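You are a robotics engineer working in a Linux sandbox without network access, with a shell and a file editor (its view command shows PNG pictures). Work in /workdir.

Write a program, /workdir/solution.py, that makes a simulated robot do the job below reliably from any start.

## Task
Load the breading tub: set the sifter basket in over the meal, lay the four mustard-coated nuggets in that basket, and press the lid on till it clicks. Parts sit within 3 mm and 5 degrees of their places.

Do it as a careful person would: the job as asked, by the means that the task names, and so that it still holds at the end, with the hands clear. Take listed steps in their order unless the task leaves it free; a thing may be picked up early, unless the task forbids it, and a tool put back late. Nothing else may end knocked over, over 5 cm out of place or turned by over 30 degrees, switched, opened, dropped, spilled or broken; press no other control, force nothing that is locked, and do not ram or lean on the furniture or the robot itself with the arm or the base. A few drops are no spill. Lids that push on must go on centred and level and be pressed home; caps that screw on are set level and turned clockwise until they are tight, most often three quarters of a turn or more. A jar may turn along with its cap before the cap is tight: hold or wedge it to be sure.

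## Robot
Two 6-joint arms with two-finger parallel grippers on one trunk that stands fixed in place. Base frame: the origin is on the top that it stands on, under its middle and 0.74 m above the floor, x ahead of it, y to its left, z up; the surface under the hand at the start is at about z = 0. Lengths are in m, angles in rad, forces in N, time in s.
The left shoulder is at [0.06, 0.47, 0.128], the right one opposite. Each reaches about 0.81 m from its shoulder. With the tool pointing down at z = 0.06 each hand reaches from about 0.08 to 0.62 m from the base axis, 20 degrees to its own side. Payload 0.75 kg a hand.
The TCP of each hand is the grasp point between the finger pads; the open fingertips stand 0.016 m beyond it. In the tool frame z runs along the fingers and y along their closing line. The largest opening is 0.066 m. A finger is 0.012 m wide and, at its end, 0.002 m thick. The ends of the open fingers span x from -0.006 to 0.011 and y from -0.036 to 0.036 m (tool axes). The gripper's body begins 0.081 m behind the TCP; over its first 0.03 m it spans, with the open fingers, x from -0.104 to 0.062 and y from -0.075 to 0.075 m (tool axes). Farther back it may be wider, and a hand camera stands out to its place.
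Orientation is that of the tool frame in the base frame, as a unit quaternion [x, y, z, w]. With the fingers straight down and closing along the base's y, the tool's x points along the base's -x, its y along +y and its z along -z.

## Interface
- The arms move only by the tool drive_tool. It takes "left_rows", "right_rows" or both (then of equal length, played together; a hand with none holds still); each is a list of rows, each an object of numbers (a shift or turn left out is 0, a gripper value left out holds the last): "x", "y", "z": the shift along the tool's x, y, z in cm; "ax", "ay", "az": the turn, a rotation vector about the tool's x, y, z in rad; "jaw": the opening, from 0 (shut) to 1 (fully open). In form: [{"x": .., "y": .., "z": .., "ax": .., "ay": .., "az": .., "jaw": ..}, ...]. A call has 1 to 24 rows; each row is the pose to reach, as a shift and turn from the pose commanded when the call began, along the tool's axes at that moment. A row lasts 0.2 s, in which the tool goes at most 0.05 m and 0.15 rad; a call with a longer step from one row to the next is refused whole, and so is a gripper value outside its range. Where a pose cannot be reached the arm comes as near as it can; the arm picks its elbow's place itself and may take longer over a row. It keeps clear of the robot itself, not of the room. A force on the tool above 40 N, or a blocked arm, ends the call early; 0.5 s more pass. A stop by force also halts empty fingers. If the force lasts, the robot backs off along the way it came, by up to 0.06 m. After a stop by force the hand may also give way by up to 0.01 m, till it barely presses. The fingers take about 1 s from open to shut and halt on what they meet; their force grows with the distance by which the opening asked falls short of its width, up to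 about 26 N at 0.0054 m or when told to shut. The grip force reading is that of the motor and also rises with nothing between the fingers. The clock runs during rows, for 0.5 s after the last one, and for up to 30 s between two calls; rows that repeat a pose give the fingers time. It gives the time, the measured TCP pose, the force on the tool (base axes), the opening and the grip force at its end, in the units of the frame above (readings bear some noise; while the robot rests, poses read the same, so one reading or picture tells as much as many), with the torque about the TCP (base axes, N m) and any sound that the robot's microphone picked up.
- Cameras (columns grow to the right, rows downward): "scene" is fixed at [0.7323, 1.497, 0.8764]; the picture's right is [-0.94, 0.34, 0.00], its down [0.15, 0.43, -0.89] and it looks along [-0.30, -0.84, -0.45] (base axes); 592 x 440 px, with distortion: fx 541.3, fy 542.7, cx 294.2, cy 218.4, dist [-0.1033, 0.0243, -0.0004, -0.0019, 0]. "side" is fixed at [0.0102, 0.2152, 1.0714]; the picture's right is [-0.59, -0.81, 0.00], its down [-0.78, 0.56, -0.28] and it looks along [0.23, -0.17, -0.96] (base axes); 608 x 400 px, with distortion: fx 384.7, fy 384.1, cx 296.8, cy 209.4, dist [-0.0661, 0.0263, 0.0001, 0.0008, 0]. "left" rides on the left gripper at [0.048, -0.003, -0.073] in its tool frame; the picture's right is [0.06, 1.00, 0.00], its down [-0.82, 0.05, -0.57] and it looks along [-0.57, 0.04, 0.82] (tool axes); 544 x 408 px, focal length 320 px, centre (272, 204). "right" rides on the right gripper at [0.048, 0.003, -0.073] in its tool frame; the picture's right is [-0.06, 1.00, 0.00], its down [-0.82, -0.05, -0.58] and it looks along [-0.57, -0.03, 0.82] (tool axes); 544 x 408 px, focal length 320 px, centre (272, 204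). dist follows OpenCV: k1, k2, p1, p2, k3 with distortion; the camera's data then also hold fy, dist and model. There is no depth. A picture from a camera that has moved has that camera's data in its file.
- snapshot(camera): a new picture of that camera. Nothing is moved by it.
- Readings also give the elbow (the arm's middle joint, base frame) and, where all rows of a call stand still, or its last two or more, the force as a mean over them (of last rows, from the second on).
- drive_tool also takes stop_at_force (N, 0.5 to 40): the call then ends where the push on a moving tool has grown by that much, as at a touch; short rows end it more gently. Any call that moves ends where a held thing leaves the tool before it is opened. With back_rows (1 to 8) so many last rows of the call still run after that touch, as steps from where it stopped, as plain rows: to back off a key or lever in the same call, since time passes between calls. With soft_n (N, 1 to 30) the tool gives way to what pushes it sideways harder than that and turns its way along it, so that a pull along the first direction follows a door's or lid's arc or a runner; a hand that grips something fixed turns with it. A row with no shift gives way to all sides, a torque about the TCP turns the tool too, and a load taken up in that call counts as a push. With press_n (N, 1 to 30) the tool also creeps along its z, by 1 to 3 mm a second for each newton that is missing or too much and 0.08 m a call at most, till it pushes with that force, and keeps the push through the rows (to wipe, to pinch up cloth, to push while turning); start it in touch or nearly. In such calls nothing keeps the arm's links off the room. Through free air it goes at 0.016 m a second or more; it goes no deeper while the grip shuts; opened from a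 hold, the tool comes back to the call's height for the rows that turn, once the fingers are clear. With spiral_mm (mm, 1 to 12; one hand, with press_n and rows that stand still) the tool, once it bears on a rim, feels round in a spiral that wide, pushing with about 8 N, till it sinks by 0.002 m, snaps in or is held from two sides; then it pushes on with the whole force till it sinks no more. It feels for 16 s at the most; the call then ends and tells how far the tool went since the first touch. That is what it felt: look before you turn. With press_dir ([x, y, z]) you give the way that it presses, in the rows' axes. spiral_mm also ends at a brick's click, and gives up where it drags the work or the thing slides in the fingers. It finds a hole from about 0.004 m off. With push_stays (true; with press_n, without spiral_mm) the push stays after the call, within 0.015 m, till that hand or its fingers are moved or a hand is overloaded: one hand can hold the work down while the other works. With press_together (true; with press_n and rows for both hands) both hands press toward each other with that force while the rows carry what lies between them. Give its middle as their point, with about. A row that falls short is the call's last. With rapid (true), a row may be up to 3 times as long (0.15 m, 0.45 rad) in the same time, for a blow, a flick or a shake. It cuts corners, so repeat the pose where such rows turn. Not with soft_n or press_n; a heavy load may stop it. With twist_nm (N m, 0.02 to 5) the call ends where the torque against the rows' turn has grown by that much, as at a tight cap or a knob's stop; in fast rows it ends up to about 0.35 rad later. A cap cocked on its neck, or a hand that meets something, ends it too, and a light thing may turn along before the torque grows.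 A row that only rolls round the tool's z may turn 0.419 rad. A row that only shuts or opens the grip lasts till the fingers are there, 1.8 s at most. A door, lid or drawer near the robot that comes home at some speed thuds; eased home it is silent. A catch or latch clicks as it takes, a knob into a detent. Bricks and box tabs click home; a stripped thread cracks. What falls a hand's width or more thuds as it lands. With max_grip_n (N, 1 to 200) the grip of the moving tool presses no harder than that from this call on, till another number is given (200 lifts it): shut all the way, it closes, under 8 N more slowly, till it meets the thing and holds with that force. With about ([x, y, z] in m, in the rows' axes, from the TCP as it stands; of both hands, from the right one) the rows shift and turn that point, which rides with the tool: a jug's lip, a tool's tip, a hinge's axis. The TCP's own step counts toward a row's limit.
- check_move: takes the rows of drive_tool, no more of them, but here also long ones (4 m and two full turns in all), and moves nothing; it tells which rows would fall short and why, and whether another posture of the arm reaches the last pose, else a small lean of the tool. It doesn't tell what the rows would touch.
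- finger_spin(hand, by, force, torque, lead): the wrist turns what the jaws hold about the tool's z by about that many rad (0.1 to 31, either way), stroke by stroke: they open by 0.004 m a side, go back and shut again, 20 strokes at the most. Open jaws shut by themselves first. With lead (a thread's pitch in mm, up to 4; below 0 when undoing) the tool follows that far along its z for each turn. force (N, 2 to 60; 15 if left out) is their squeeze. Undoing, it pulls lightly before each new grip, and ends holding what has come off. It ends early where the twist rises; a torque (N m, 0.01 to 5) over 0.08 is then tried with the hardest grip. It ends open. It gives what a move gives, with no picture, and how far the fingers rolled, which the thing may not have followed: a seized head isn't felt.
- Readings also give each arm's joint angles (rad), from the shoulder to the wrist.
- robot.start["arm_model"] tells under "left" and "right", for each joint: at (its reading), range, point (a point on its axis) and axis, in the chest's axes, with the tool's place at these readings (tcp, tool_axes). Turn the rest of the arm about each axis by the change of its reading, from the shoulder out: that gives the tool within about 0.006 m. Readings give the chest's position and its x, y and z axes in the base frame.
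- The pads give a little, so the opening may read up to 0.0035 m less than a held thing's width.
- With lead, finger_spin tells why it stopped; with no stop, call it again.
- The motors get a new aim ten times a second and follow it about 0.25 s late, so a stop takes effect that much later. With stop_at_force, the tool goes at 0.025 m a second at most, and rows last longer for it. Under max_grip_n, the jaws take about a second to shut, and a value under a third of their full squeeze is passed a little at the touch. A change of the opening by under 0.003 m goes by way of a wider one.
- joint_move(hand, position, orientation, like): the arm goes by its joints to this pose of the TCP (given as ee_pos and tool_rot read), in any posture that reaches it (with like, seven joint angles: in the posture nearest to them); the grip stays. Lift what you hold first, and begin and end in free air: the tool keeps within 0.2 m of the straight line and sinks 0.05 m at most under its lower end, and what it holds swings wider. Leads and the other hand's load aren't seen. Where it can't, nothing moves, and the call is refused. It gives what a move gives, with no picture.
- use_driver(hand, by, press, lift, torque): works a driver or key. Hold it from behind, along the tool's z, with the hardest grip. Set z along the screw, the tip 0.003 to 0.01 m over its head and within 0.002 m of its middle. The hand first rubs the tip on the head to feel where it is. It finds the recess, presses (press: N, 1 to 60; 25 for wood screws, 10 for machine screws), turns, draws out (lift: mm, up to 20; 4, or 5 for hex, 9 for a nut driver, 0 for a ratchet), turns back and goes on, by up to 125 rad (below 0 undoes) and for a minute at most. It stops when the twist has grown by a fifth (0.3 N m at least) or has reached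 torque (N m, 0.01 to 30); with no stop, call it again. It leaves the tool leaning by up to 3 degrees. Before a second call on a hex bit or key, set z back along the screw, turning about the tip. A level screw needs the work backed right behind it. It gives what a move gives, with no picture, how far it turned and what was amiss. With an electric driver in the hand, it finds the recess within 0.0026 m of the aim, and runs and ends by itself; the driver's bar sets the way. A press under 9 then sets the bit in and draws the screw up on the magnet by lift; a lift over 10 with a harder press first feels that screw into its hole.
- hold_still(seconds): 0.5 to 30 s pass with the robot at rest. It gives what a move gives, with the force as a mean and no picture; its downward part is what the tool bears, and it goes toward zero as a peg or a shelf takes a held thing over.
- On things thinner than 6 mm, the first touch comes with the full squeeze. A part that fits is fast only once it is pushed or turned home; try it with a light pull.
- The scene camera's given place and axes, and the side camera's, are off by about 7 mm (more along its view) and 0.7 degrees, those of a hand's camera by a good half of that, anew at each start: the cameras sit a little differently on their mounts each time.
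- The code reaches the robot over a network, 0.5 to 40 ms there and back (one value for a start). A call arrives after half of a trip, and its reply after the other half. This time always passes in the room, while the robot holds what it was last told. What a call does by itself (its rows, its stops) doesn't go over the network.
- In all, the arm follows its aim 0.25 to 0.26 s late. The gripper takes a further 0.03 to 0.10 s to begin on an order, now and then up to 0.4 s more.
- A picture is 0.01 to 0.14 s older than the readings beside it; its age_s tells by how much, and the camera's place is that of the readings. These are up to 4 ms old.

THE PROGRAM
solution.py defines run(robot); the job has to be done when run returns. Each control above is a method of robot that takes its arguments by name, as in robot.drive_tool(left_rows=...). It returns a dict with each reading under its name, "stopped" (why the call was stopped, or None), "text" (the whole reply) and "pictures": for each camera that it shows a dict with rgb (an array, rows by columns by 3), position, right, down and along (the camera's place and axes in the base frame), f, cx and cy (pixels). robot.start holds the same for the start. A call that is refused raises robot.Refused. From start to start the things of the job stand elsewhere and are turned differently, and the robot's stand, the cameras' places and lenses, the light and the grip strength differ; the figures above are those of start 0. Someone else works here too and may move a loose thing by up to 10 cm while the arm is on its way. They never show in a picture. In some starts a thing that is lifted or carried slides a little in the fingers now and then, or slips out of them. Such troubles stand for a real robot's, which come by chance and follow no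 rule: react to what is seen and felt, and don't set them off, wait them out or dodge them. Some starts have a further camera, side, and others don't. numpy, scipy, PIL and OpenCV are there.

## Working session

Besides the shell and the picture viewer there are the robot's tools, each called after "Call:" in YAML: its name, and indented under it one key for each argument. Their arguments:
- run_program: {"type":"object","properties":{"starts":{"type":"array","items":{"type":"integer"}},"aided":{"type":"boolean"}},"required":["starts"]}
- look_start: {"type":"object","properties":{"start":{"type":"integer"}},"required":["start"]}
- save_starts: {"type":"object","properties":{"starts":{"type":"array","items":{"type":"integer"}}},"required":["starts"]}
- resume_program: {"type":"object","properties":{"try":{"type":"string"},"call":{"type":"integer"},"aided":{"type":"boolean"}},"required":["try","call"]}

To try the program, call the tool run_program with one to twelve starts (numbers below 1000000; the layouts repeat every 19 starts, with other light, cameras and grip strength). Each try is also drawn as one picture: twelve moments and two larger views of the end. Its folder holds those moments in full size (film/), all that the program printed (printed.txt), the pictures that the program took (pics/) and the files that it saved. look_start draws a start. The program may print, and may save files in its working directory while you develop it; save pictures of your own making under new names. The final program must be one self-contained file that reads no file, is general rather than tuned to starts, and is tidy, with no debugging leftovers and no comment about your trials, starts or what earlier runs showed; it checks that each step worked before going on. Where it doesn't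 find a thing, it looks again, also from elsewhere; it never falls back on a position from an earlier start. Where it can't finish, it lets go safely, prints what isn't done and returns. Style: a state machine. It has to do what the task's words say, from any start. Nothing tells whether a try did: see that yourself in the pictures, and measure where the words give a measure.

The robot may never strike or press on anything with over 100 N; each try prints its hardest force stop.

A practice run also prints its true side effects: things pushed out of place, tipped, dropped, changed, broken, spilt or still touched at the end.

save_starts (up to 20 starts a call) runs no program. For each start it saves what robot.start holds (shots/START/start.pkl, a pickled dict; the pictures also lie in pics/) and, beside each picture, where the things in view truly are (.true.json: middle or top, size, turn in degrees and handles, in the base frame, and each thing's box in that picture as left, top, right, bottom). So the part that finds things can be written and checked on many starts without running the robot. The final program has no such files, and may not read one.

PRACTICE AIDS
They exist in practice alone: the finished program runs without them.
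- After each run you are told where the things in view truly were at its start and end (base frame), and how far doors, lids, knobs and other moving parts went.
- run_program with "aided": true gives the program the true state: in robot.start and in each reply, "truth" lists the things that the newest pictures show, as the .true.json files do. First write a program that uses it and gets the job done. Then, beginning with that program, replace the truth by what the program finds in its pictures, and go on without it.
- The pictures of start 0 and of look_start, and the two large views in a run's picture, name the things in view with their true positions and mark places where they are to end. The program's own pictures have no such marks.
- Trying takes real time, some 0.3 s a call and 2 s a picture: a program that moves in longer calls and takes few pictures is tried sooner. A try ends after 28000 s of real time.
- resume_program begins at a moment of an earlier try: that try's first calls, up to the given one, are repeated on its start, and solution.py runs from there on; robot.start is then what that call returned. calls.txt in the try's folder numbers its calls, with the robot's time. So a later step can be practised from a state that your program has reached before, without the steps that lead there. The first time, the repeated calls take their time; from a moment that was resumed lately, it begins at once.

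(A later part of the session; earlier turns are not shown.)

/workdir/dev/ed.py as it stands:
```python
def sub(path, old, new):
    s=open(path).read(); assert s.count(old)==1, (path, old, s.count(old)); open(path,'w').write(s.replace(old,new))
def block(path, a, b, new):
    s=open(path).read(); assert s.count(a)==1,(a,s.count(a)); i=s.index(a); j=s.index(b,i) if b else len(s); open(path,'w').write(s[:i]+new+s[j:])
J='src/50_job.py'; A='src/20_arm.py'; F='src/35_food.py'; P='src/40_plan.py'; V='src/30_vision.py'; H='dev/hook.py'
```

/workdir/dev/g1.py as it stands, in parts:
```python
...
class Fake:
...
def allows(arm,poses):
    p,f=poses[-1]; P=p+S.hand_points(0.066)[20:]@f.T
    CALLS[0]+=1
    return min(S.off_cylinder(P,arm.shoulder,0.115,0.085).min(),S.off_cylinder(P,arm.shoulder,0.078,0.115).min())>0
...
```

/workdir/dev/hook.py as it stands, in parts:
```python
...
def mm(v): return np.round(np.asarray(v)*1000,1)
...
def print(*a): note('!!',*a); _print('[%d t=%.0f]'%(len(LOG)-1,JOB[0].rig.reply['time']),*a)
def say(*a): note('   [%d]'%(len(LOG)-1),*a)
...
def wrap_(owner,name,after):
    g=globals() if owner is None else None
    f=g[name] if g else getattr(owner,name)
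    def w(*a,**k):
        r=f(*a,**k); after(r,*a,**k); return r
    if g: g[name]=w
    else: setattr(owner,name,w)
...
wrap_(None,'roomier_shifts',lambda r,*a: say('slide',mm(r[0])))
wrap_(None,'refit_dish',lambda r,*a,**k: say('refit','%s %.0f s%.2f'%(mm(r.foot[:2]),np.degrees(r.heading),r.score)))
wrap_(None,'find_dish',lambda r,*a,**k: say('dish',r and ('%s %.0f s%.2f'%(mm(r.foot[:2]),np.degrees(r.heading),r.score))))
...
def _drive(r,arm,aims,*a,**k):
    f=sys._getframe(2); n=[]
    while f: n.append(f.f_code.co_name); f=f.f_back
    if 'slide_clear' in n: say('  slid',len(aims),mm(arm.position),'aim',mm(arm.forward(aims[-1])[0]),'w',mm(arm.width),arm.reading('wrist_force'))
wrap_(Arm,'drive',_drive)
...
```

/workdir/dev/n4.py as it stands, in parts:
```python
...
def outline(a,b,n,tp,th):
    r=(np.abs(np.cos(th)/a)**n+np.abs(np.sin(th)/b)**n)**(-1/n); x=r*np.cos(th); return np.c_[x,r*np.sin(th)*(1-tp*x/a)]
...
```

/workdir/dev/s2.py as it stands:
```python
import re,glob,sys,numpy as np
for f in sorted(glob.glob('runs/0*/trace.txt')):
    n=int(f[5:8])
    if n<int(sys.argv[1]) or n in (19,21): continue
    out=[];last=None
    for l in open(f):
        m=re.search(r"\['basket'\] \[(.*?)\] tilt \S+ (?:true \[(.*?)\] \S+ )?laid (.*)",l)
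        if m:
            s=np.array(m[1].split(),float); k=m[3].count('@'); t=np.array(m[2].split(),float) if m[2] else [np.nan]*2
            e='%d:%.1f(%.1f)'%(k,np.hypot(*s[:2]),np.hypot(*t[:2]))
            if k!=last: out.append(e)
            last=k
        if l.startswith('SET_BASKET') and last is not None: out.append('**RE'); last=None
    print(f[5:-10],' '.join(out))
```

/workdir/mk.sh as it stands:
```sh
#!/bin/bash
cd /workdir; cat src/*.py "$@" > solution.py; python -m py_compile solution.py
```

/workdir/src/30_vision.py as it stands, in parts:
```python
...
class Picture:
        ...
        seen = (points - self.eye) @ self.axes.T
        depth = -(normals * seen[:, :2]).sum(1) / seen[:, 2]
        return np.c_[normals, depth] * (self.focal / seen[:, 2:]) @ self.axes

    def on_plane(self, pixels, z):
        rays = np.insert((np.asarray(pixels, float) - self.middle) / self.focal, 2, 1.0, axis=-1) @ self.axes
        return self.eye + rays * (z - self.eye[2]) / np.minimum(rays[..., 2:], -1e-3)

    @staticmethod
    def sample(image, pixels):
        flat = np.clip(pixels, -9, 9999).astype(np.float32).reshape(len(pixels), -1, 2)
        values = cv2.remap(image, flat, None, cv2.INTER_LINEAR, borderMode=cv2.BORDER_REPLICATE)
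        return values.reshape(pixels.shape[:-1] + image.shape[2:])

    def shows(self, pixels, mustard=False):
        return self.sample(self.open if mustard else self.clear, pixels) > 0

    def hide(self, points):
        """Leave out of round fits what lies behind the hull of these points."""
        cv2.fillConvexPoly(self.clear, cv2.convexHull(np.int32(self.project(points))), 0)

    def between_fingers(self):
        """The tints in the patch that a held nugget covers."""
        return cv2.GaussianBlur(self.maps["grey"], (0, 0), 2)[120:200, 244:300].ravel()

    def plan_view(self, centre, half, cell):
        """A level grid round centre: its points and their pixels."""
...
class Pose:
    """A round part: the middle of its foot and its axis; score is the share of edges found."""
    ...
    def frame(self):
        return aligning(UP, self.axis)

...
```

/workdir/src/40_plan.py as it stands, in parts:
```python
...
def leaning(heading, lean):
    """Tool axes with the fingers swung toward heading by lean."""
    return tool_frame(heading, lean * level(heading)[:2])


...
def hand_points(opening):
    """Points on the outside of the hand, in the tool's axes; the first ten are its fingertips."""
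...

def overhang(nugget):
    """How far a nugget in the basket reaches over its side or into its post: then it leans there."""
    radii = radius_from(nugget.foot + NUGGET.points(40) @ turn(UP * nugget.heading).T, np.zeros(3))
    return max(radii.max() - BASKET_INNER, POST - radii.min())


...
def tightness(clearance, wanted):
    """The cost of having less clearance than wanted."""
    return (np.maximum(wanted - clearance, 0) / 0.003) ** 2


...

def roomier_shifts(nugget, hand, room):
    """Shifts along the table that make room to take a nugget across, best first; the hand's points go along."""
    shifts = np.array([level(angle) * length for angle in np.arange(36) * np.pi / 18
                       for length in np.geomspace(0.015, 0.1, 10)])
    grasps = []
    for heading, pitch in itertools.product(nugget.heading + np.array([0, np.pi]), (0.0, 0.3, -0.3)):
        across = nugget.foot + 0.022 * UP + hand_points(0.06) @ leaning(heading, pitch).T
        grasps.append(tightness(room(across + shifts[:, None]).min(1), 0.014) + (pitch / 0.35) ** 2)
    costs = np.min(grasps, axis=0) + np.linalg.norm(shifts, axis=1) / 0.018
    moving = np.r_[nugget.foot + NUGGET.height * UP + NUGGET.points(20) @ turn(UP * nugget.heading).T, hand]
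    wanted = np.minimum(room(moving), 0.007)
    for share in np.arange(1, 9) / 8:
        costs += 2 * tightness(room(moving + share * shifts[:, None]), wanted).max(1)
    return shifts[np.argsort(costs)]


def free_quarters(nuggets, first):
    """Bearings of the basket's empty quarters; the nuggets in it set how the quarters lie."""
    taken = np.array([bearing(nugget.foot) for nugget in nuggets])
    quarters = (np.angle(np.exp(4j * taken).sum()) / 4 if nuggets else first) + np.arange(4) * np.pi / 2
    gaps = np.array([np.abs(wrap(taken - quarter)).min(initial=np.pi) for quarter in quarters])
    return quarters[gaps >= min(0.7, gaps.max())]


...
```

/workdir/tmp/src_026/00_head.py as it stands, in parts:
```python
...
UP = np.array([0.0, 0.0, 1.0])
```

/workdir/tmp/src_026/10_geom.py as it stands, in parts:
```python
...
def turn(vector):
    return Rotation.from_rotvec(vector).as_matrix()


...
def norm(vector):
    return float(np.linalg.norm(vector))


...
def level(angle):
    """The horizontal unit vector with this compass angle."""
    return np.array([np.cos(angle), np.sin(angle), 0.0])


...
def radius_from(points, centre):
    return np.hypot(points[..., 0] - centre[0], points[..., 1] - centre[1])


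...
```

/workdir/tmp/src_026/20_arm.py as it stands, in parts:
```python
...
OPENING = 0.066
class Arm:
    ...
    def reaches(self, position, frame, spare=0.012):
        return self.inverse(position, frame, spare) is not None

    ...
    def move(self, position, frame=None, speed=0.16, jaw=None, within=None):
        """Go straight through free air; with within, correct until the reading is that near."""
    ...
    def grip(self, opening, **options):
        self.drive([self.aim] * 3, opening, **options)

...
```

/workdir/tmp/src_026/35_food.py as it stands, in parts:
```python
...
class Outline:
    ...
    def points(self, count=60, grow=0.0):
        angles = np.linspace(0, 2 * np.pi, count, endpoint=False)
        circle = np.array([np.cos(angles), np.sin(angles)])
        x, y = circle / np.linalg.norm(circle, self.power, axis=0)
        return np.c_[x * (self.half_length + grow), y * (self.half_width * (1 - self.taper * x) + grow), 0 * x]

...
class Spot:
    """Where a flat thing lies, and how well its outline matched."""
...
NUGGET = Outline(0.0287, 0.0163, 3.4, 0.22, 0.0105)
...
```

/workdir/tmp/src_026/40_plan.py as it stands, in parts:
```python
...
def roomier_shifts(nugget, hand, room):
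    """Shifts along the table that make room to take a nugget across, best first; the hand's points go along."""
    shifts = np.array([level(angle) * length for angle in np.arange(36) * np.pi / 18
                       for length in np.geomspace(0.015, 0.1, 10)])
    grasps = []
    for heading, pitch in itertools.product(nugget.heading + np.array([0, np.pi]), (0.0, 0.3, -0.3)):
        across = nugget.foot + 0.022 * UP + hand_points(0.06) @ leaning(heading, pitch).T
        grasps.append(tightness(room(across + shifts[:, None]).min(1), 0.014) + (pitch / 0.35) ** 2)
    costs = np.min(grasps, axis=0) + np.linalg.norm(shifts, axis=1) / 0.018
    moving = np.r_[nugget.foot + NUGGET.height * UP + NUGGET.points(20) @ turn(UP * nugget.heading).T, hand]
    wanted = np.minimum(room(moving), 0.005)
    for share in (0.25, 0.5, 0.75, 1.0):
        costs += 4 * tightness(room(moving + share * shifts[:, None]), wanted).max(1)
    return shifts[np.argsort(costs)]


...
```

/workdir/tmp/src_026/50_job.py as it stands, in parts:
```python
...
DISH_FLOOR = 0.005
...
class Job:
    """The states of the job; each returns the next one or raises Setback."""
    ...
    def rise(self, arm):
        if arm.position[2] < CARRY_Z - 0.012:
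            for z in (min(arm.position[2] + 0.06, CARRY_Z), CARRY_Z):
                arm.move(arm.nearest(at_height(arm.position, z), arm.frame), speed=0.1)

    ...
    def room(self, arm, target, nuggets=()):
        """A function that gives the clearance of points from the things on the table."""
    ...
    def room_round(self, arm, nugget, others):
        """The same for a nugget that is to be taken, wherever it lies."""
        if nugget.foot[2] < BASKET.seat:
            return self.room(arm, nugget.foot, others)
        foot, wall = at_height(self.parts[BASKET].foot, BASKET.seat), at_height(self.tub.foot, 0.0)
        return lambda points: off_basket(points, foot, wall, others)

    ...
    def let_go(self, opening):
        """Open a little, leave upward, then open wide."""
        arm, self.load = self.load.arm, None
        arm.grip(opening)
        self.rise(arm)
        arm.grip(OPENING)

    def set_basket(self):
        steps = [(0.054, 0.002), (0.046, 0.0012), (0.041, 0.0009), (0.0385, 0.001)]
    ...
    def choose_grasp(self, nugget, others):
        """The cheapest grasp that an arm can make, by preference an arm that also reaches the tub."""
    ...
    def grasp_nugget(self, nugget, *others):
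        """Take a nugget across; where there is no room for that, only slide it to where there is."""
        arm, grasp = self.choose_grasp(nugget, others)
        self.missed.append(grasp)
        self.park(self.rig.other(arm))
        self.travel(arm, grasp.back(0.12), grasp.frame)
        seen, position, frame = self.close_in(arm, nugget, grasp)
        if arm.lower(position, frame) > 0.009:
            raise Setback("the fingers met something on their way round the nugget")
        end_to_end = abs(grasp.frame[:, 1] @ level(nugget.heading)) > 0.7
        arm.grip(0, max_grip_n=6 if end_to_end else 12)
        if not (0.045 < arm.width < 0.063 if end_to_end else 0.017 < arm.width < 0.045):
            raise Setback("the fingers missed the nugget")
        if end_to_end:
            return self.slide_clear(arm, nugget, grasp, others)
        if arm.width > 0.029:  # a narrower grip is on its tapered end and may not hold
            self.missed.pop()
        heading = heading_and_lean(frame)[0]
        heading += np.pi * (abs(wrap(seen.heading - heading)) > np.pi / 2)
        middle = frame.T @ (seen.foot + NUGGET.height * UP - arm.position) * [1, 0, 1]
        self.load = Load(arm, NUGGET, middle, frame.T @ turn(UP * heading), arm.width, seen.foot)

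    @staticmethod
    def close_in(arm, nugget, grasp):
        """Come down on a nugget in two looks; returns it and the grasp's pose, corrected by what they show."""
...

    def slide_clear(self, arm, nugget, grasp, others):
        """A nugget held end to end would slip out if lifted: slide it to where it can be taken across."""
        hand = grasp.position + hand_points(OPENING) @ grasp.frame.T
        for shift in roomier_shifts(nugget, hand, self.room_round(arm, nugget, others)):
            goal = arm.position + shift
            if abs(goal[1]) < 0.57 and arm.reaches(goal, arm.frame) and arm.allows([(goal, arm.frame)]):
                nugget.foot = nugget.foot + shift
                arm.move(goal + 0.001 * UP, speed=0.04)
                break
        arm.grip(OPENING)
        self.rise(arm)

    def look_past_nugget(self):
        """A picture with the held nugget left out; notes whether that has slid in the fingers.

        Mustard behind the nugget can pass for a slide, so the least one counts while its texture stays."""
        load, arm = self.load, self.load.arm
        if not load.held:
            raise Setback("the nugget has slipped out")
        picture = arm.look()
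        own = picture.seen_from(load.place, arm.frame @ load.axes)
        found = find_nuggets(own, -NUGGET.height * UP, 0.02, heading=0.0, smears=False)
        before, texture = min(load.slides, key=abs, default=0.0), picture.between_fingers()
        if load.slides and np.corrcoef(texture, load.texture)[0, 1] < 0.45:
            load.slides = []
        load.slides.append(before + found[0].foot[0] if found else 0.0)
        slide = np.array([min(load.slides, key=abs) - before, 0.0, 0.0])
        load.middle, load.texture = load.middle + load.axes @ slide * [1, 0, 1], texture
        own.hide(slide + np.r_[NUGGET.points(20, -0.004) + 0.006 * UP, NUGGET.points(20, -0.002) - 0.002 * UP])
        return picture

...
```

```bash
cd /workdir && python - <<'E'
exec(open('dev/ed.py').read())
sub(P,'''    wanted = np.minimum(room(moving), 0.007)
    for share in np.arange(1, 9) / 8:
        costs += 2 * tightness(room(moving + share * shifts[:, None]), wanted).max(1)
''','''    wanted = np.minimum(room(moving), 0.005)
    for share in (0.25, 0.5, 0.75, 1.0):
        costs += 4 * tightness(room(moving + share * shifts[:, None]), wanted).max(1)
''')
E
./mk.sh dev/hook.py; python -c "print([(n,n%19) for n in range(114,133)])"
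```

```text
[(114, 0), (115, 1), (116, 2), (117, 3), (118, 4), (119, 5), (120, 6), (121, 7), (122, 8), (123, 9), (124, 10), (125, 11), (126, 12), (127, 13), (128, 14), (129, 15), (130, 16), (131, 17), (132, 18)]
```

Call:
run_program:
  starts: [114,115,116,120,121,127,131,132]
  aided: true

```text
start 114: the program ran to its end; ended at 379 s after 267 calls; force stops 0; side effects: none; picture: runs/029_start114/film.png
truly, at the start (base frame, m): breading tub middle [0.305, -0.096, 0.046], turned -123.0 degrees; sifter basket middle [0.321, 0.143, 0.032], turned 89.0 degrees; mustard-coated catfish nugget middle [0.331, -0.294, 0.016], turned 100.0 degrees; mustard-coated catfish nugget middle [0.178, -0.312, 0.011], turned -85.0 degrees; mustard-coated catfish nugget middle [0.43, -0.318, 0.016], turned -147.0 degrees; mustard-coated catfish nugget middle [0.323, -0.421, 0.016], turned -59.0 degrees; breading tub lid middle [0.303, 0.38, 0.028], turned -88.0 degrees; square glass dish middle [0.355, -0.355, 0.014], turned -90.0 degrees; green drying board middle [0.355, 0.258, 0.004], turned -88.0 degrees; breading tub leaflet middle [0.602, -0.128, 0.133], turned -96.0 degrees
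truly, at the end (base frame, m): breading tub middle [0.305, -0.096, 0.046], turned -123.0 degrees; sifter basket middle [0.306, -0.096, 0.062], turned 76.0 degrees; mustard-coated catfish nugget middle [0.347, -0.09, 0.053], turned 132.0 degrees; mustard-coated catfish nugget middle [0.259, -0.102, 0.053], turned -80.0 degrees; mustard-coated catfish nugget middle [0.303, -0.056, 0.053], turned -117.0 degrees; mustard-coated catfish nugget middle [0.309, -0.136, 0.053], turned 40.0 degrees; breading tub lid middle [0.305, -0.096, 0.104], turned -128.0 degrees; square glass dish middle [0.355, -0.355, 0.014], turned -90.0 degrees; green drying board middle [0.355, 0.258, 0.004], turned -88.0 degrees; breading tub leaflet middle [0.602, -0.128, 0.133], turned -96.0 degrees
pictures 63 cpu 66

start 115: the program ran to its end; ended at 470 s after 327 calls; force stops 0; side effects: none; picture: runs/029_start115/film.png
truly, at the start (base frame, m): breading tub middle [0.355, 0.015, 0.046], turned -85.0 degrees; sifter basket middle [0.237, 0.257, 0.032], turned 127.0 degrees; mustard-coated catfish nugget middle [0.224, -0.235, 0.011], turned 118.0 degrees; mustard-coated catfish nugget middle [0.491, -0.277, 0.011], turned 32.0 degrees; mustard-coated catfish nugget middle [0.394, -0.196, 0.016], turned 2.0 degrees; mustard-coated catfish nugget middle [0.401, -0.121, 0.011], turned -92.0 degrees; breading tub lid middle [0.321, 0.539, 0.027], turned 15.0 degrees; square glass dish middle [0.355, -0.255, 0.014], turned -90.0 degrees; breading tub leaflet middle [0.601, -0.01, 0.133], turned -89.0 degrees; green drying board middle [0.358, 0.365, 0.004], turned -94.0 degrees
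truly, at the end (base frame, m): breading tub middle [0.355, 0.015, 0.046], turned -85.0 degrees; sifter basket middle [0.355, 0.014, 0.062], turned 121.0 degrees; mustard-coated catfish nugget middle [0.348, 0.06, 0.053], turned 173.0 degrees; mustard-coated catfish nugget middle [0.363, -0.029, 0.053], turned 141.0 degrees; mustard-coated catfish nugget middle [0.313, 0.004, 0.053], turned -45.0 degrees; mustard-coated catfish nugget middle [0.4, 0.024, 0.053], turned 123.0 degrees; breading tub lid middle [0.355, 0.015, 0.104], turned -57.0 degrees; green drying board middle [0.358, 0.365, 0.004], turned -94.0 degrees; square glass dish middle [0.36, -0.255, 0.014], turned -91.0 degrees
pictures 76 cpu 80

start 116: the program ran to its end; ended at 449 s after 328 calls; force stops 0; side effects: none; picture: runs/029_start116/film.png
truly, at the start (base frame, m): breading tub middle [0.314, -0.112, 0.046], turned 70.0 degrees; sifter basket middle [0.291, 0.158, 0.032], turned 10.0 degrees; mustard-coated catfish nugget middle [0.228, -0.341, 0.011], turned -5.0 degrees; mustard-coated catfish nugget middle [0.447, -0.525, 0.011], turned -154.0 degrees; mustard-coated catfish nugget middle [0.332, -0.302, 0.016], turned -61.0 degrees; mustard-coated catfish nugget middle [0.333, -0.4, 0.016], turned 176.0 degrees; breading tub lid middle [0.311, 0.404, 0.027], turned 104.0 degrees; square glass dish middle [0.355, -0.355, 0.014], turned -90.0 degrees; green drying board middle [0.373, 0.244, 0.004], turned -87.0 degrees; breading tub leaflet middle [0.617, 0.039, 0.133], turned -88.0 degrees
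truly, at the end (base frame, m): breading tub middle [0.315, -0.111, 0.046], turned 71.0 degrees; sifter basket middle [0.315, -0.109, 0.062], turned -25.0 degrees; mustard-coated catfish nugget middle [0.306, -0.062, 0.053], turned -27.0 degrees; mustard-coated catfish nugget middle [0.275, -0.117, 0.053], turned -39.0 degrees; mustard-coated catfish nugget middle [0.363, -0.093, 0.053], turned -33.0 degrees; mustard-coated catfish nugget middle [0.326, -0.15, 0.053], turned 152.0 degrees; breading tub lid middle [0.315, -0.111, 0.104], turned 31.0 degrees; square glass dish middle [0.355, -0.355, 0.014], turned -90.0 degrees; green drying board middle [0.373, 0.244, 0.004], turned -87.0 degrees
pictures 79 cpu 69

start 120: the program ran to its end; ended at 427 s after 327 calls; force stops 0; side effects: none; picture: runs/029_start120/film.png
truly, at the start (base frame, m): breading tub middle [0.309, -0.083, 0.046], turned 3.0 degrees; sifter basket middle [0.246, 0.191, 0.032], turned -173.0 degrees; mustard-coated catfish nugget middle [0.153, 0.033, 0.011], turned -15.0 degrees; mustard-coated catfish nugget middle [0.236, -0.29, 0.016], turned 50.0 degrees; mustard-coated catfish nugget middle [0.309, -0.261, 0.016], turned 16.0 degrees; mustard-coated catfish nugget middle [0.178, -0.388, 0.011], turned 17.0 degrees; breading tub lid middle [0.285, 0.46, 0.028], turned 61.0 degrees; green drying board middle [0.305, 0.327, 0.004], turned -89.0 degrees; square glass dish middle [0.305, -0.305, 0.014], turned -90.0 degrees; breading tub leaflet middle [0.552, 0.058, 0.133], turned -90.0 degrees
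truly, at the end (base frame, m): breading tub middle [0.312, -0.084, 0.046], turned 2.0 degrees; sifter basket middle [0.311, -0.085, 0.062], turned 177.0 degrees; mustard-coated catfish nugget middle [0.312, -0.13, 0.053], turned -15.0 degrees; mustard-coated catfish nugget middle [0.267, -0.089, 0.053], turned 125.0 degrees; mustard-coated catfish nugget middle [0.309, -0.041, 0.053], turned -31.0 degrees; mustard-coated catfish nugget middle [0.358, -0.085, 0.053], turned -52.0 degrees; breading tub lid middle [0.312, -0.084, 0.104], turned 2.0 degrees; green drying board middle [0.305, 0.327, 0.004], turned -89.0 degrees; square glass dish middle [0.303, -0.297, 0.014], turned -93.0 degrees; breading tub leaflet middle [0.552, 0.058, 0.133], turned -90.0 degrees
pictures 81 cpu 65

start 121: the program ran to its end; ended at 520 s after 364 calls; force stops 0; side effects: none; picture: runs/029_start121/film.png
truly, at the start (base frame, m): breading tub middle [0.351, 0.019, 0.046], turned -80.0 degrees; sifter basket middle [0.336, 0.231, 0.032], turned 177.0 degrees; mustard-coated catfish nugget middle [0.348, -0.208, 0.016], turned 32.0 degrees; mustard-coated catfish nugget middle [0.15, -0.121, 0.011], turned 46.0 degrees; mustard-coated catfish nugget middle [0.236, -0.319, 0.011], turned -175.0 degrees; mustard-coated catfish nugget middle [0.49, -0.232, 0.011], turned -180.0 degrees; breading tub lid middle [0.315, 0.483, 0.028], turned -111.0 degrees; square glass dish middle [0.355, -0.255, 0.014], turned -90.0 degrees; green drying board middle [0.342, 0.359, 0.004], turned -92.0 degrees; breading tub leaflet middle [0.601, 0.097, 0.133], turned -97.0 degrees
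truly, at the end (base frame, m): breading tub middle [0.351, 0.018, 0.046], turned -80.0 degrees; sifter basket middle [0.353, 0.019, 0.062], turned 162.0 degrees; mustard-coated catfish nugget middle [0.315, 0.008, 0.053], turned -24.0 degrees; mustard-coated catfish nugget middle [0.398, 0.036, 0.053], turned -57.0 degrees; mustard-coated catfish nugget middle [0.341, 0.064, 0.053], turned -171.0 degrees; mustard-coated catfish nugget middle [0.366, -0.023, 0.053], turned 156.0 degrees; breading tub lid middle [0.351, 0.018, 0.104], turned -170.0 degrees; green drying board middle [0.342, 0.359, 0.004], turned -92.0 degrees; square glass dish middle [0.355, -0.255, 0.014], turned -90.0 degrees; breading tub leaflet middle [0.601, 0.097, 0.133], turned -97.0 degrees
[57 t=372] LAY_NUGGET: the right hand was stopped in row 5 (right hand): the held thing left the tool; the commanded pose is now the measured one
pictures 79 cpu 76

start 127: the program ran to its end; ended at 607 s after 408 calls; force stops 0; side effects: none; picture: runs/029_start127/film.png
truly, at the start (base frame, m): breading tub middle [0.264, 0.024, 0.046], turned -178.0 degrees; sifter basket middle [0.232, 0.269, 0.031], turned -1.0 degrees; mustard-coated catfish nugget middle [0.283, -0.108, 0.011], turned -80.0 degrees; mustard-coated catfish nugget middle [0.221, -0.324, 0.011], turned 159.0 degrees; mustard-coated catfish nugget middle [0.411, 0.04, 0.011], turned -76.0 degrees; mustard-coated catfish nugget middle [0.325, -0.386, 0.011], turned 59.0 degrees; breading tub lid middle [0.343, 0.49, 0.028], turned 11.0 degrees; square glass dish middle [0.355, -0.255, 0.014], turned -90.0 degrees; green drying board middle [0.347, 0.345, 0.004], turned -90.0 degrees; breading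 tub leaflet middle [0.607, -0.099, 0.133], turned -89.0 degrees
truly, at the end (base frame, m): breading tub middle [0.263, 0.024, 0.046], turned -178.0 degrees; sifter basket middle [0.264, 0.023, 0.062], turned -14.0 degrees; mustard-coated catfish nugget middle [0.307, 0.044, 0.053], turned -27.0 degrees; mustard-coated catfish nugget middle [0.238, 0.057, 0.053], turned -175.0 degrees; mustard-coated catfish nugget middle [0.291, -0.012, 0.053], turned 9.0 degrees; mustard-coated catfish nugget middle [0.226, -0.005, 0.053], turned 146.0 degrees; breading tub lid middle [0.263, 0.024, 0.104], turned -59.0 degrees; green drying board middle [0.347, 0.345, 0.004], turned -90.0 degrees; square glass dish middle [0.368, -0.257, 0.014], turned -86.0 degrees; breading tub leaflet middle [0.607, -0.099, 0.133], turned -89.0 degrees
[43 t=282] LAY_NUGGET: the right hand was stopped in row 5 (right hand): the held thing left the tool; the commanded pose is now the measured one
[48 t=329] LAY_NUGGET: the right hand was stopped in row 4 (right hand): the held thing left the tool; the commanded pose is now the measured one
[53 t=381] LAY_NUGGET: the right hand was stopped in row 5 (right hand): the held thing left the tool; the commanded pose is now the measured one
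pictures 83 cpu 85

start 131: the program ran to its end; ended at 448 s after 323 calls; force stops 0; side effects: none; picture: runs/029_start131/film.png
truly, at the start (base frame, m): breading tub middle [0.257, -0.1, 0.046], turned 12.0 degrees; sifter basket middle [0.318, 0.125, 0.032], turned 8.0 degrees; mustard-coated catfish nugget middle [0.405, -0.382, 0.016], turned 84.0 degrees; mustard-coated catfish nugget middle [0.469, -0.473, 0.011], turned 157.0 degrees; mustard-coated catfish nugget middle [0.301, -0.347, 0.016], turned 95.0 degrees; mustard-coated catfish nugget middle [0.485, -0.382, 0.011], turned 90.0 degrees; breading tub lid middle [0.301, 0.398, 0.028], turned 93.0 degrees; breading tub leaflet middle [0.612, -0.042, 0.133], turned -95.0 degrees; green drying board middle [0.336, 0.267, 0.004], turned -80.0 degrees; square glass dish middle [0.353, -0.365, 0.014], turned -91.0 degrees
truly, at the end (base frame, m): breading tub middle [0.257, -0.102, 0.046], turned 12.0 degrees; sifter basket middle [0.256, -0.1, 0.062], turned -5.0 degrees; mustard-coated catfish nugget middle [0.302, -0.091, 0.053], turned -121.0 degrees; mustard-coated catfish nugget middle [0.213, -0.108, 0.053], turned 147.0 degrees; mustard-coated catfish nugget middle [0.265, -0.143, 0.053], turned 146.0 degrees; mustard-coated catfish nugget middle [0.247, -0.058, 0.053], turned 163.0 degrees; breading tub lid middle [0.257, -0.102, 0.104], turned 45.0 degrees; square glass dish middle [0.353, -0.365, 0.014], turned -91.0 degrees; green drying board middle [0.336, 0.267, 0.004], turned -80.0 degrees
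[52 t=300] TAKE_NUGGET: the nugget isn't where it was
pictures 78 cpu 61

start 132: the program ran to its end; ended at 406 s after 291 calls; force stops 0; side effects: none; picture: runs/029_start132/film.png
truly, at the start (base frame, m): breading tub middle [0.313, -0.029, 0.046], turned 4.0 degrees; sifter basket middle [0.304, 0.234, 0.032], turned -93.0 degrees; mustard-coated catfish nugget middle [0.177, -0.283, 0.011], turned -177.0 degrees; mustard-coated catfish nugget middle [0.181, -0.15, 0.011], turned 170.0 degrees; mustard-coated catfish nugget middle [0.367, -0.233, 0.016], turned 0.0 degrees; mustard-coated catfish nugget middle [0.443, -0.295, 0.011], turned 34.0 degrees; breading tub lid middle [0.348, 0.53, 0.027], turned -39.0 degrees; square glass dish middle [0.305, -0.255, 0.014], turned -90.0 degrees; green drying board middle [0.309, 0.339, 0.004], turned -93.0 degrees; breading tub leaflet middle [0.555, 0.015, 0.133], turned -87.0 degrees
truly, at the end (base frame, m): breading tub middle [0.312, -0.03, 0.046], turned 4.0 degrees; sifter basket middle [0.311, -0.031, 0.062], turned -108.0 degrees; mustard-coated catfish nugget middle [0.267, -0.044, 0.053], turned 151.0 degrees; mustard-coated catfish nugget middle [0.328, -0.07, 0.053], turned 55.0 degrees; mustard-coated catfish nugget middle [0.351, -0.017, 0.053], turned 59.0 degrees; mustard-coated catfish nugget middle [0.297, 0.013, 0.053], turned 33.0 degrees; breading tub lid middle [0.312, -0.03, 0.104], turned -109.0 degrees; green drying board middle [0.309, 0.339, 0.004], turned -93.0 degrees; square glass dish middle [0.305, -0.255, 0.014], turned -90.0 degrees
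pictures 67 cpu 58
```

```bash
cd /workdir && grep -n "" runs/029_start127/trace.txt | sed -n '/\[39\]/,/\[60\]/p' | cut -c1-190; python dev/s2.py 29; python dev/s1.py 24 | tail -30
```

```text
87:   [39] tub [270.8  26.2   0.2] 0.77 ['basket'] [ 0.7 -0.5 -0.3] tilt 1.2 true [ 0.  0. 38.] 0 laid ['47@32 s0.99', '47@-138 s0.87']
88:TAKE_NUGGET t=252 cpu 37
89:   [40] nuggets_outside []
90:   [40] dish [ 362.  -242.5] -2 s0.61
91:   [41] nuggets_outside ['[ 222. -314.] -115 s1.74']
92:   [41] refit [ 360.5 -247. ] -1 s0.58
93:   [41] grasp right [ 217.5 -318.4   25.1] head 54 lean [17.1 11.6] open 48 clear 7.2 cost 4.4
94:   [42] close_in ['[ 219. -313.] -115 s0.98']
95:   [43] close_in ['[ 219. -315.] -115 s0.90']
96:   [43] lower right short 0.0 miss [1.7 1.7 1.7] [-1.1 -0.5  4.6]
97:   [43] grip right 31.6 9.7
98:LAY_NUGGET t=279 cpu 41
99:   [43] heard None stopped stopped in row 5 (right hand): the held thing left the tool; the commanded pose is now the measured one
100:!! LAY_NUGGET: the right hand was stopped in row 5 (right hand): the held thing left the tool; the commanded pose is now the measured one
101:RECOVER t=282 cpu 41
102:ASSESS t=291 cpu 41
103:   [44] tub [270.3  24.7  -0.4] 0.84 ['basket'] [ 0.6 -0.3 -0.4] tilt 1.1 true [ 0.  0. 38.] 0 laid ['49@32 s0.99', '47@-138 s0.87']
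104:TAKE_NUGGET t=299 cpu 42
105:   [45] nuggets_outside []
106:   [45] dish [ 362.  -242.5] -2 s0.61
107:   [46] nuggets_outside ['[ 230.8 -305.3] -130 s1.73']
108:   [46] refit [ 360.5 -247. ] -1 s0.58
109:   [46] grasp right [ 225.2 -307.8   25.5] head 27 lean [20.5  2.7] open 56 clear 7.2 cost 5.7
110:   [47] close_in ['[ 220.8 -304.3] -130 s1.03']
111:   [48] close_in ['[ 220.8 -306.3] -133 s0.94']
112:   [48] lower right short 0.0 miss [0.1 1.  0.2] [-0.5  1.1  2.7]
113:   [48] grip right 28.7 9.6
114:LAY_NUGGET t=328 cpu 46
115:   [48] heard None stopped stopped in row 4 (right hand): the held thing left the tool; the commanded pose is now the measured one
116:!! LAY_NUGGET: the right hand was stopped in row 4 (right hand): the held thing left the tool; the commanded pose is now the measured one
117:RECOVER t=329 cpu 46
118:ASSESS t=340 cpu 46
119:   [49] tub [269.8  24.8  -0.5] 0.84 ['basket'] [ 0.6 -0.3 -0.4] tilt 1.2 true [ 0.  0. 38.] 0 laid ['47@32 s1.00', '47@-138 s0.88']
120:TAKE_NUGGET t=346 cpu 47
121:   [50] nuggets_outside []
122:   [50] dish [ 368. -244.] 0 s0.61
123:   [51] nuggets_outside ['[ 234.4 -303.3] -155 s1.69']
124:   [51] refit [ 363.5 -250. ] 0 s0.54
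125:   [51] grasp right [ 239.8 -301.9   20.5] head 2 lean [-0.  0.] open 66 clear 8.0 cost 2.8
126:   [52] close_in ['[ 233.4 -303.3] -160 s1.06']
127:   [53] close_in ['[ 231.4 -306.3] -160 s1.06']
128:   [53] lower right short 0.0 miss [ 0.7 -0.4 -0.1] [ 0.4 -1.2  2.2]
129:   [53] grip right 34.0 9.5
130:LAY_NUGGET t=379 cpu 51
131:   [53] heard None stopped stopped in row 5 (right hand): the held thing left the tool; the commanded pose is now the measured one
132:!! LAY_NUGGET: the right hand was stopped in row 5 (right hand): the held thing left the tool; the commanded pose is now the measured one
133:RECOVER t=381 cpu 51
134:ASSESS t=392 cpu 51
135:   [54] tub [269.9  24.6  -0.4] 0.82 ['basket'] [ 0.6 -0.3 -0.3] tilt 1.3 true [ 0.  0. 38.] 0 laid ['47@32 s1.00', '48@-138 s0.87']
136:TAKE_NUGGET t=398 cpu 52
137:   [55] nuggets_outside []
138:   [55] dish [ 374.  -245.5] 2 s0.58
139:   [56] nuggets_outside ['[ 236.6 -300. ] 175 s1.66']
140:   [56] refit [ 369.5 -250. ] 2 s0.53
141:   [56] grasp right [ 242.2 -300.5   20.5] head -5 lean [-0.  0.] open 66 clear 8.0 cost 0.3
142:   [57] close_in ['[ 236.6 -300. ] 175 s1.06']
143:   [58] close_in ['[ 234.6 -303. ] 175 s1.06']
144:   [58] lower right short 0.0 miss [-0.5  0.4 -1.1] [ 1.5 -1.   3.1]
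145:   [58] grip right 32.9 9.8
146:LAY_NUGGET t=427 cpu 57
147:   [59] look_past_nugget ['[-1. -1.] 3 s0.76']
148:   [59] place [-25.8  36.4  28.5] head 90 lean [2.7 6.3] open 44 clear 6.9 cost 1.0
149:   [60] look_past_nugget ['[ 1. -2.] -7 s0.58']
029_start114 0:0.5(0.0) 1:0.6(0.0) 2:0.6(0.0) 3:0.6(0.0) 4:0.5(0.0)
029_start115 0:1.2(1.0) 1:1.2(1.0) 2:1.2(1.0) 3:1.2(1.0) 4:1.3(1.0)
029_start116 0:1.9(1.4) **RE 0:1.1(1.4) 1:1.1(1.0) 2:1.1(1.0) 3:2.1(2.2) 4:2.2(2.2)
029_start120 0:1.4(1.0) 1:1.4(1.0) 2:1.4(1.0) 3:1.4(1.0) 4:1.3(1.4)
029_start121 0:0.9(1.0) 1:0.1(0.0) 2:0.1(0.0) 3:1.9(2.2) 4:1.8(2.2)
029_start127 0:0.8(0.0) 1:0.9(0.0) 2:0.9(0.0) 3:0.9(0.0) 4:0.7(0.0)
029_start131 0:0.6(1.4) 1:0.7(1.4) 2:0.7(1.4) 3:1.9(2.0) 4:1.8(2.0)
029_start132 0:0.9(1.4) 1:0.9(1.4) 2:0.9(1.4) 3:0.9(1.4) 4:0.9(1.4)
026_start88 48 4.9 5.4 0.0 36.6 ok
024_start89 66 5.1 6.3 0.0 30.3 ok
029_start115 48 5.1 6.5 0.0 33.7 ok
024_start89 56 5.2 9.9 0.0 26.2 LAY_NUGGET: the right hand was stopped in row 4 (right hand): the h
025_start117 42 5.2 8.5 0.0 34.1 LAY_NUGGET: the basket isn't where it was
029_start114 48 5.5 8.1 0.0 35.8 ok
026_start136 66 5.6 3.0 0.0 35.5 ok
027_start102 42 5.7 3.0 0.0 33.1 ok
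027_start103 42 5.8 4.3 0.0 31.7 ok
024_start86 48 5.9 3.1 0.0 33.9 ok
026_start93 66 5.9 8.6 0.0 59.6 ok
026_start136 48 6.0 8.9 0.0 34.6 ok
027_start104 48 6.0 2.8 0.0 34.9 ok
024_start85 48 6.1 2.8 0.0 34.9 ok
024_start89 56 6.1 5.1 7.7 30.4 ok
029_start132 48 6.1 3.9 0.0 33.9 ok
024_start84 66 6.4 7.6 0.0 58.7 ok
029_start114 48 6.4 4.3 0.0 31.5 ok
029_start127 48 7.2 4.4 0.0 31.6 LAY_NUGGET: the right hand was stopped in row 5 (right hand): the h
029_start127 56 7.2 5.7 0.0 28.7 LAY_NUGGET: the right hand was stopped in row 4 (right hand): the h
025_start108 56 8.0 4.3 9.5 None TAKE_NUGGET: the fingers met something on their way round the nugge
029_start127 66 8.0 2.8 0.0 34.0 LAY_NUGGET: the right hand was stopped in row 5 (right hand): the h
027_start103 42 8.3 1.8 0.0 33.5 LAY_NUGGET: the right hand was stopped in row 5 (right hand): the h
029_start121 66 9.4 0.1 0.0 33.4 LAY_NUGGET: the right hand was stopped in row 5 (right hand): the h
026_start100 66 10.8 0.3 0.0 33.9 LAY_NUGGET: the right hand was stopped in row 6 (right hand): the h
027_start101 66 12.4 4.7 0.0 0.1 TAKE_NUGGET: the fingers missed the nugget
027_start102 56 12.5 0.2 0.0 34.0 LAY_NUGGET: the right hand was stopped in row 1 (right hand): the h
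026_start100 66 13.1 1.0 0.0 33.9 LAY_NUGGET: the right hand was stopped in row 5 (right hand): the h
027_start102 66 29.1 0.4 0.0 32.5 LAY_NUGGET: the basket isn't where it was
Counter({(66, True): 101, (48, True): 24, (42, True): 13, (56, True): 10, (66, False): 9, (56, False): 4, (42, False): 2, (48, False): 1})
```

```bash
cd /workdir && for r in 024_start89 029_start121 027_start103 026_start100 027_start102; do echo == $r; grep -B9 "held thing left" runs/$r/trace.txt | grep -E "refit|grasp |grip |close_in|heard" | cut -c1-130; grep -m1 "\] tub" runs/$r/trace.txt | cut -c1-60; done
```

```text
== 024_start89
   [26] refit [ 350.  -242.5] -1 s0.05
   [26] grasp right [356.2 -65.   24.9] head 162 lean [-35.   18.5] open 56 clear 5.2 cost 9.9
   [27] close_in ['[355. -67.] 0 s0.88']
   [28] close_in ['[353. -69.] 0 s0.88']
   [28] grip right 26.2 9.6
   [28] heard None stopped stopped in row 4 (right hand): the held thing left the tool; the commanded pose is now the measured one
   [31] refit [ 357.5 -242.5] -2 s0.02
   [31] grasp right [342.1 -62.6  26. ] head 142 lean [-18.8  23.4] open 66 clear 4.9 cost 8.5
   [32] close_in ['[337.  -62.5] -20 s1.04']
   [33] close_in ['[341.  -67.5] -20 s0.87']
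   [33] grip right 24.3 9.3
   [33] heard None stopped stopped in row 4 (right hand): the held thing left the tool; the commanded pose is now the measured one
   [36] refit [ 360.5 -238. ] -2 s0.00
   [36] grasp right [339.3 -59.5  25.4] head 134 lean [-21.9  33. ] open 66 clear 4.4 cost 8.6
   [37] close_in ['[334.5 -55.5] -40 s1.01']
   [38] close_in ['[337.5 -63.5] -47 s1.01']
   [38] grip right 20.3 7.2
   [38] heard None stopped stopped in row 3 (right hand): the held thing left the tool; the commanded pose is now the measured one
   [2] tub [266.2  41.1   7.3] 0.00 []
== 029_start121
   [55] refit [ 365.  -272.5] -2 s0.38
   [55] grasp right [ 200.1 -316.8   20.5] head 90 lean [-0.  0.] open 66 clear 9.4 cost 0.1
   [56] close_in ['[ 198.1 -318.5] -90 s1.17']
   [57] close_in ['[ 196.1 -315.5] -90 s1.13']
   [57] grip right 33.4 10.7
   [57] heard None stopped stopped in row 5 (right hand): the held thing left the tool; the commanded pose is now the measured one
   [2] tub [369.6   4.1  -1.3] 0.00 []
== 027_start103
   [42] refit [ 305.  -299.5] 2 s0.76
   [42] grasp right [ 359.7 -239.    25.5] head -5 lean [-0.  0.] open 42 clear 8.3 cost 1.8
   [43] close_in ['[ 360. -242.] -5 s1.54']
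   [44] close_in ['[ 360. -244.] -5 s1.54']
   [44] grip right 33.5 11.5
   [44] heard None stopped stopped in row 5 (right hand): the held thing left the tool; the commanded pose is now the measured one
   [2] tub [269.2 -50.    1.8] 0.00 []
== 026_start100
   [36] refit [ 351.5 -347.5] 0 s0.51
   [36] grasp right [ 307.9 -494.2   20.5] head -70 lean [-0.  0.] open 66 clear 10.8 cost 0.3
   [37] close_in ['[ 309.  -495.5] -70 s1.05']
   [38] close_in ['[ 310.  -498.5] -70 s1.05']
   [38] grip right 33.9 8.8
   [38] heard thud stopped stopped in row 6 (right hand): the held thing left the tool; the commanded pose is now the measured one
   [41] refit [ 353. -355.] 0 s0.22
   [41] grasp right [ 224.7 -224.8   21.6] head -4 lean [ 9.7 -0.6] open 66 clear 13.1 cost 1.0
   [42] close_in ['[ 222. -226.] 165 s1.20']
   [43] close_in ['[ 224. -227.] 165 s1.17']
   [43] grip right 33.9 10.1
   [43] heard None stopped stopped in row 5 (right hand): the held thing left the tool; the commanded pose is now the measured one
   [2] tub [346.6 -94.4  -1. ] 0.00 []
== 027_start102
   [66] refit [ 366.5 -269.5] -2 s0.44
   [66] grasp right [ 203.6 -312.3   20.5] head 90 lean [-0.  0.] open 56 clear 12.5 cost 0.2
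   [67] close_in ['[ 200.6 -314. ] -90 s1.20']
   [68] close_in ['[ 198.6 -312. ] -90 s1.16']
   [68] grip right 34.0 9.7
   [68] heard None stopped stopped in row 1 (right hand): the held thing left the tool; the commanded pose is now the measured one
   [2] tub [368.8   6.7  -0.5] 0.00 []
```

```bash
cd /workdir && python - <<'E'
exec(open('dev/ed.py').read())
block(P,'def roomier_shifts(','def free_quarters(','''def outline(nugget):
    return nugget.foot + NUGGET.height * UP + NUGGET.points(40) @ turn(UP * nugget.heading).T


def fan(lengths):
    """Level shifts of these lengths in all directions."""
    return np.array([level(angle) * length for angle in np.arange(36) * np.pi / 18 for length in lengths])


def scraping(points, shifts, room):
    """The cost of each shift for bringing points close to things on the way."""
    wanted = np.minimum(room(points), 0.005)
    return sum(4 * tightness(room(points + share * shifts[:, None]), wanted).max(1) for share in (0.25, 0.5, 0.75, 1))


def roomier_shifts(nugget, hand, room):
    """Shifts along the table that make room to take a nugget across, best first; the hand's points go along."""
    shifts, grasps = fan(np.geomspace(0.015, 0.1, 10)), []
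    for heading, pitch in itertools.product(nugget.heading + np.array([0, np.pi]), (0.0, 0.3, -0.3)):
        across = nugget.foot + 0.022 * UP + hand_points(0.06) @ leaning(heading, pitch).T
        grasps.append(tightness(room(across + shifts[:, None]).min(1), 0.014) + (pitch / 0.35) ** 2)
    costs = np.min(grasps, axis=0) + np.linalg.norm(shifts, axis=1) / 0.018
    return shifts[np.argsort(costs + scraping(np.r_[outline(nugget), hand], shifts, room))]


def freeing_shifts(nugget, hand, room):
    """Shifts that draw a held nugget from under an overhanging wall, best first; none if it lies free."""
    shifts, edge = fan((0.006, 0.01, 0.015, 0.02)), outline(nugget)
    costs = (tightness(room(edge + shifts[:, None]).min(1), 0.003) + np.linalg.norm(shifts, axis=1) / 0.008
             + scraping(np.r_[edge, hand], shifts, room))
    return shifts[np.argsort(costs)[:(costs < tightness(room(edge).min(), 0.003)).sum()]]


''')
sub(P,'''    radii = radius_from(nugget.foot + NUGGET.points(40) @ turn(UP * nugget.heading).T, np.zeros(3))
''','''    radii = radius_from(outline(nugget), np.zeros(3))
''')
s=open(P).read()
o='''def outline(nugget):
    return nugget.foot + NUGGET.height * UP + NUGGET.points(40) @ turn(UP * nugget.heading).T


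'''
s=s.replace(o,'').replace('def overhang(',o+'def overhang(');open(P,'w').write(s)
sub(J,'''        if end_to_end:
            return self.slide_clear(arm, nugget, grasp, others)
''','''        hand, room = grasp.position + hand_points(grasp.opening) @ grasp.frame.T, self.room_round(arm, nugget, others)
        if end_to_end:  # held so, it would slip out if lifted
            nugget.foot = nugget.foot + self.slide(arm, roomier_shifts(nugget, hand, room))
            return self.let_go(arm, OPENING)
''')
sub(J,'''arm.width, seen.foot)
''','''arm.width, seen.foot)
        if nugget.foot[2] < DISH_FLOOR:
            self.slide(arm, freeing_shifts(nugget, hand, room))
''')
block(J,'    def slide_clear(','    def look_past_nugget(','''    @staticmethod
    def slide(arm, shifts):
        """Slide what the hand holds along the table by the first shift that the arm can make; returns that."""
        for shift in shifts:
            goal = arm.position + shift
            if abs(goal[1]) < 0.57 and arm.reaches(goal, arm.frame) and arm.allows([(goal, arm.frame)]):
                arm.move(goal + 0.001 * UP, speed=0.04)
                return shift
        return np.zeros(3)

''')
sub(J,'''            return self.let_go(arm, OPENING)
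''','''            arm.grip(OPENING)
            return self.rise(arm)
''')
sub(H,"if 'slide_clear' in n:","if 'slide' in n:")
sub(H,"wrap_(None,'refit_dish'","wrap_(None,'freeing_shifts',lambda r,n,h,room: len(r) and say('free',mm(r[0]),'from',mm(room(outline(n)).min())))\nwrap_(None,'refit_dish'")
E
awk 'length>120' src/*.py; ./mk.sh; cat > dev/g4.py <<'E'
import sys; sys.argv=['x']
exec(open('/workdir/dev/g1.py').read())
job=S.Job(Fake(13)); job.tub=S.Pose(np.array([.27,.025,0]))
for d,n,tub in (((360.5,-247,-1),(222,-314,-115),None),((360.5,-247,-1),(230.8,-305.3,-130),None),((363.5,-250,0),(234.4,-303.3,-155),None),((369.5,-250,2),(236.6,-300,175),None),((350,-242,0),(355,-67,0),(350,30)),((350,-242,0),(337,-62,-20),(350,30)),((350,-242,0),(334,-55,-40),(350,30))):
    if tub: job.tub=S.Pose(np.array([*tub,0])/1e3)
    job.dish=S.Spot(np.array([d[0],d[1],0])/1e3,np.radians(d[2]),1); n=S.Spot(np.array([n[0],n[1],0])/1e3,np.radians(n[2]),1)
    arm,way=job.choose_grasp(n,[]); hand=way.position+S.hand_points(way.opening)@way.frame.T; room=job.room(arm,n.foot,[])
    t=time.time(); f=S.freeing_shifts(n,hand,room); print(abs(way.frame[:,1]@S.level(n.heading))>.7,round(room(S.outline(n)).min()*1e3,1),len(f),np.round(f[:1]*1e3),time.time()-t)
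E
python dev/g4.py
```

```text
False 7.0 0 [] 0.06408452987670898
False -4.8 68 [[-6.  0.  0.]] 0.061820030212402344
False -6.8 68 [[-10.   0.   0.]] 0.06134223937988281
False -1.0 32 [[-5.  4.  0.]] 0.06179475784301758
True -16.7 68 [[ -0. -20.   0.]] 0.06232333183288574Traceback (most recent call last):
  File "/workdir/dev/g4.py", line 7, in <module>
    arm,way=job.choose_grasp(n,[]); hand=way.position+S.hand_points(way.opening)@way.frame.T; room=job.room(arm,n.foot,[])
            ~~~~~~~~~~~~~~~~^^^^^^
  File "/workdir/solution.py", line 1492, in choose_grasp
    raise Setback("no hand finds room round a nugget")
solution.Setback: no hand finds room round a nugget
```

```bash
cd /workdir && ./mk.sh dev/hook.py
```

```text
(no output)
```

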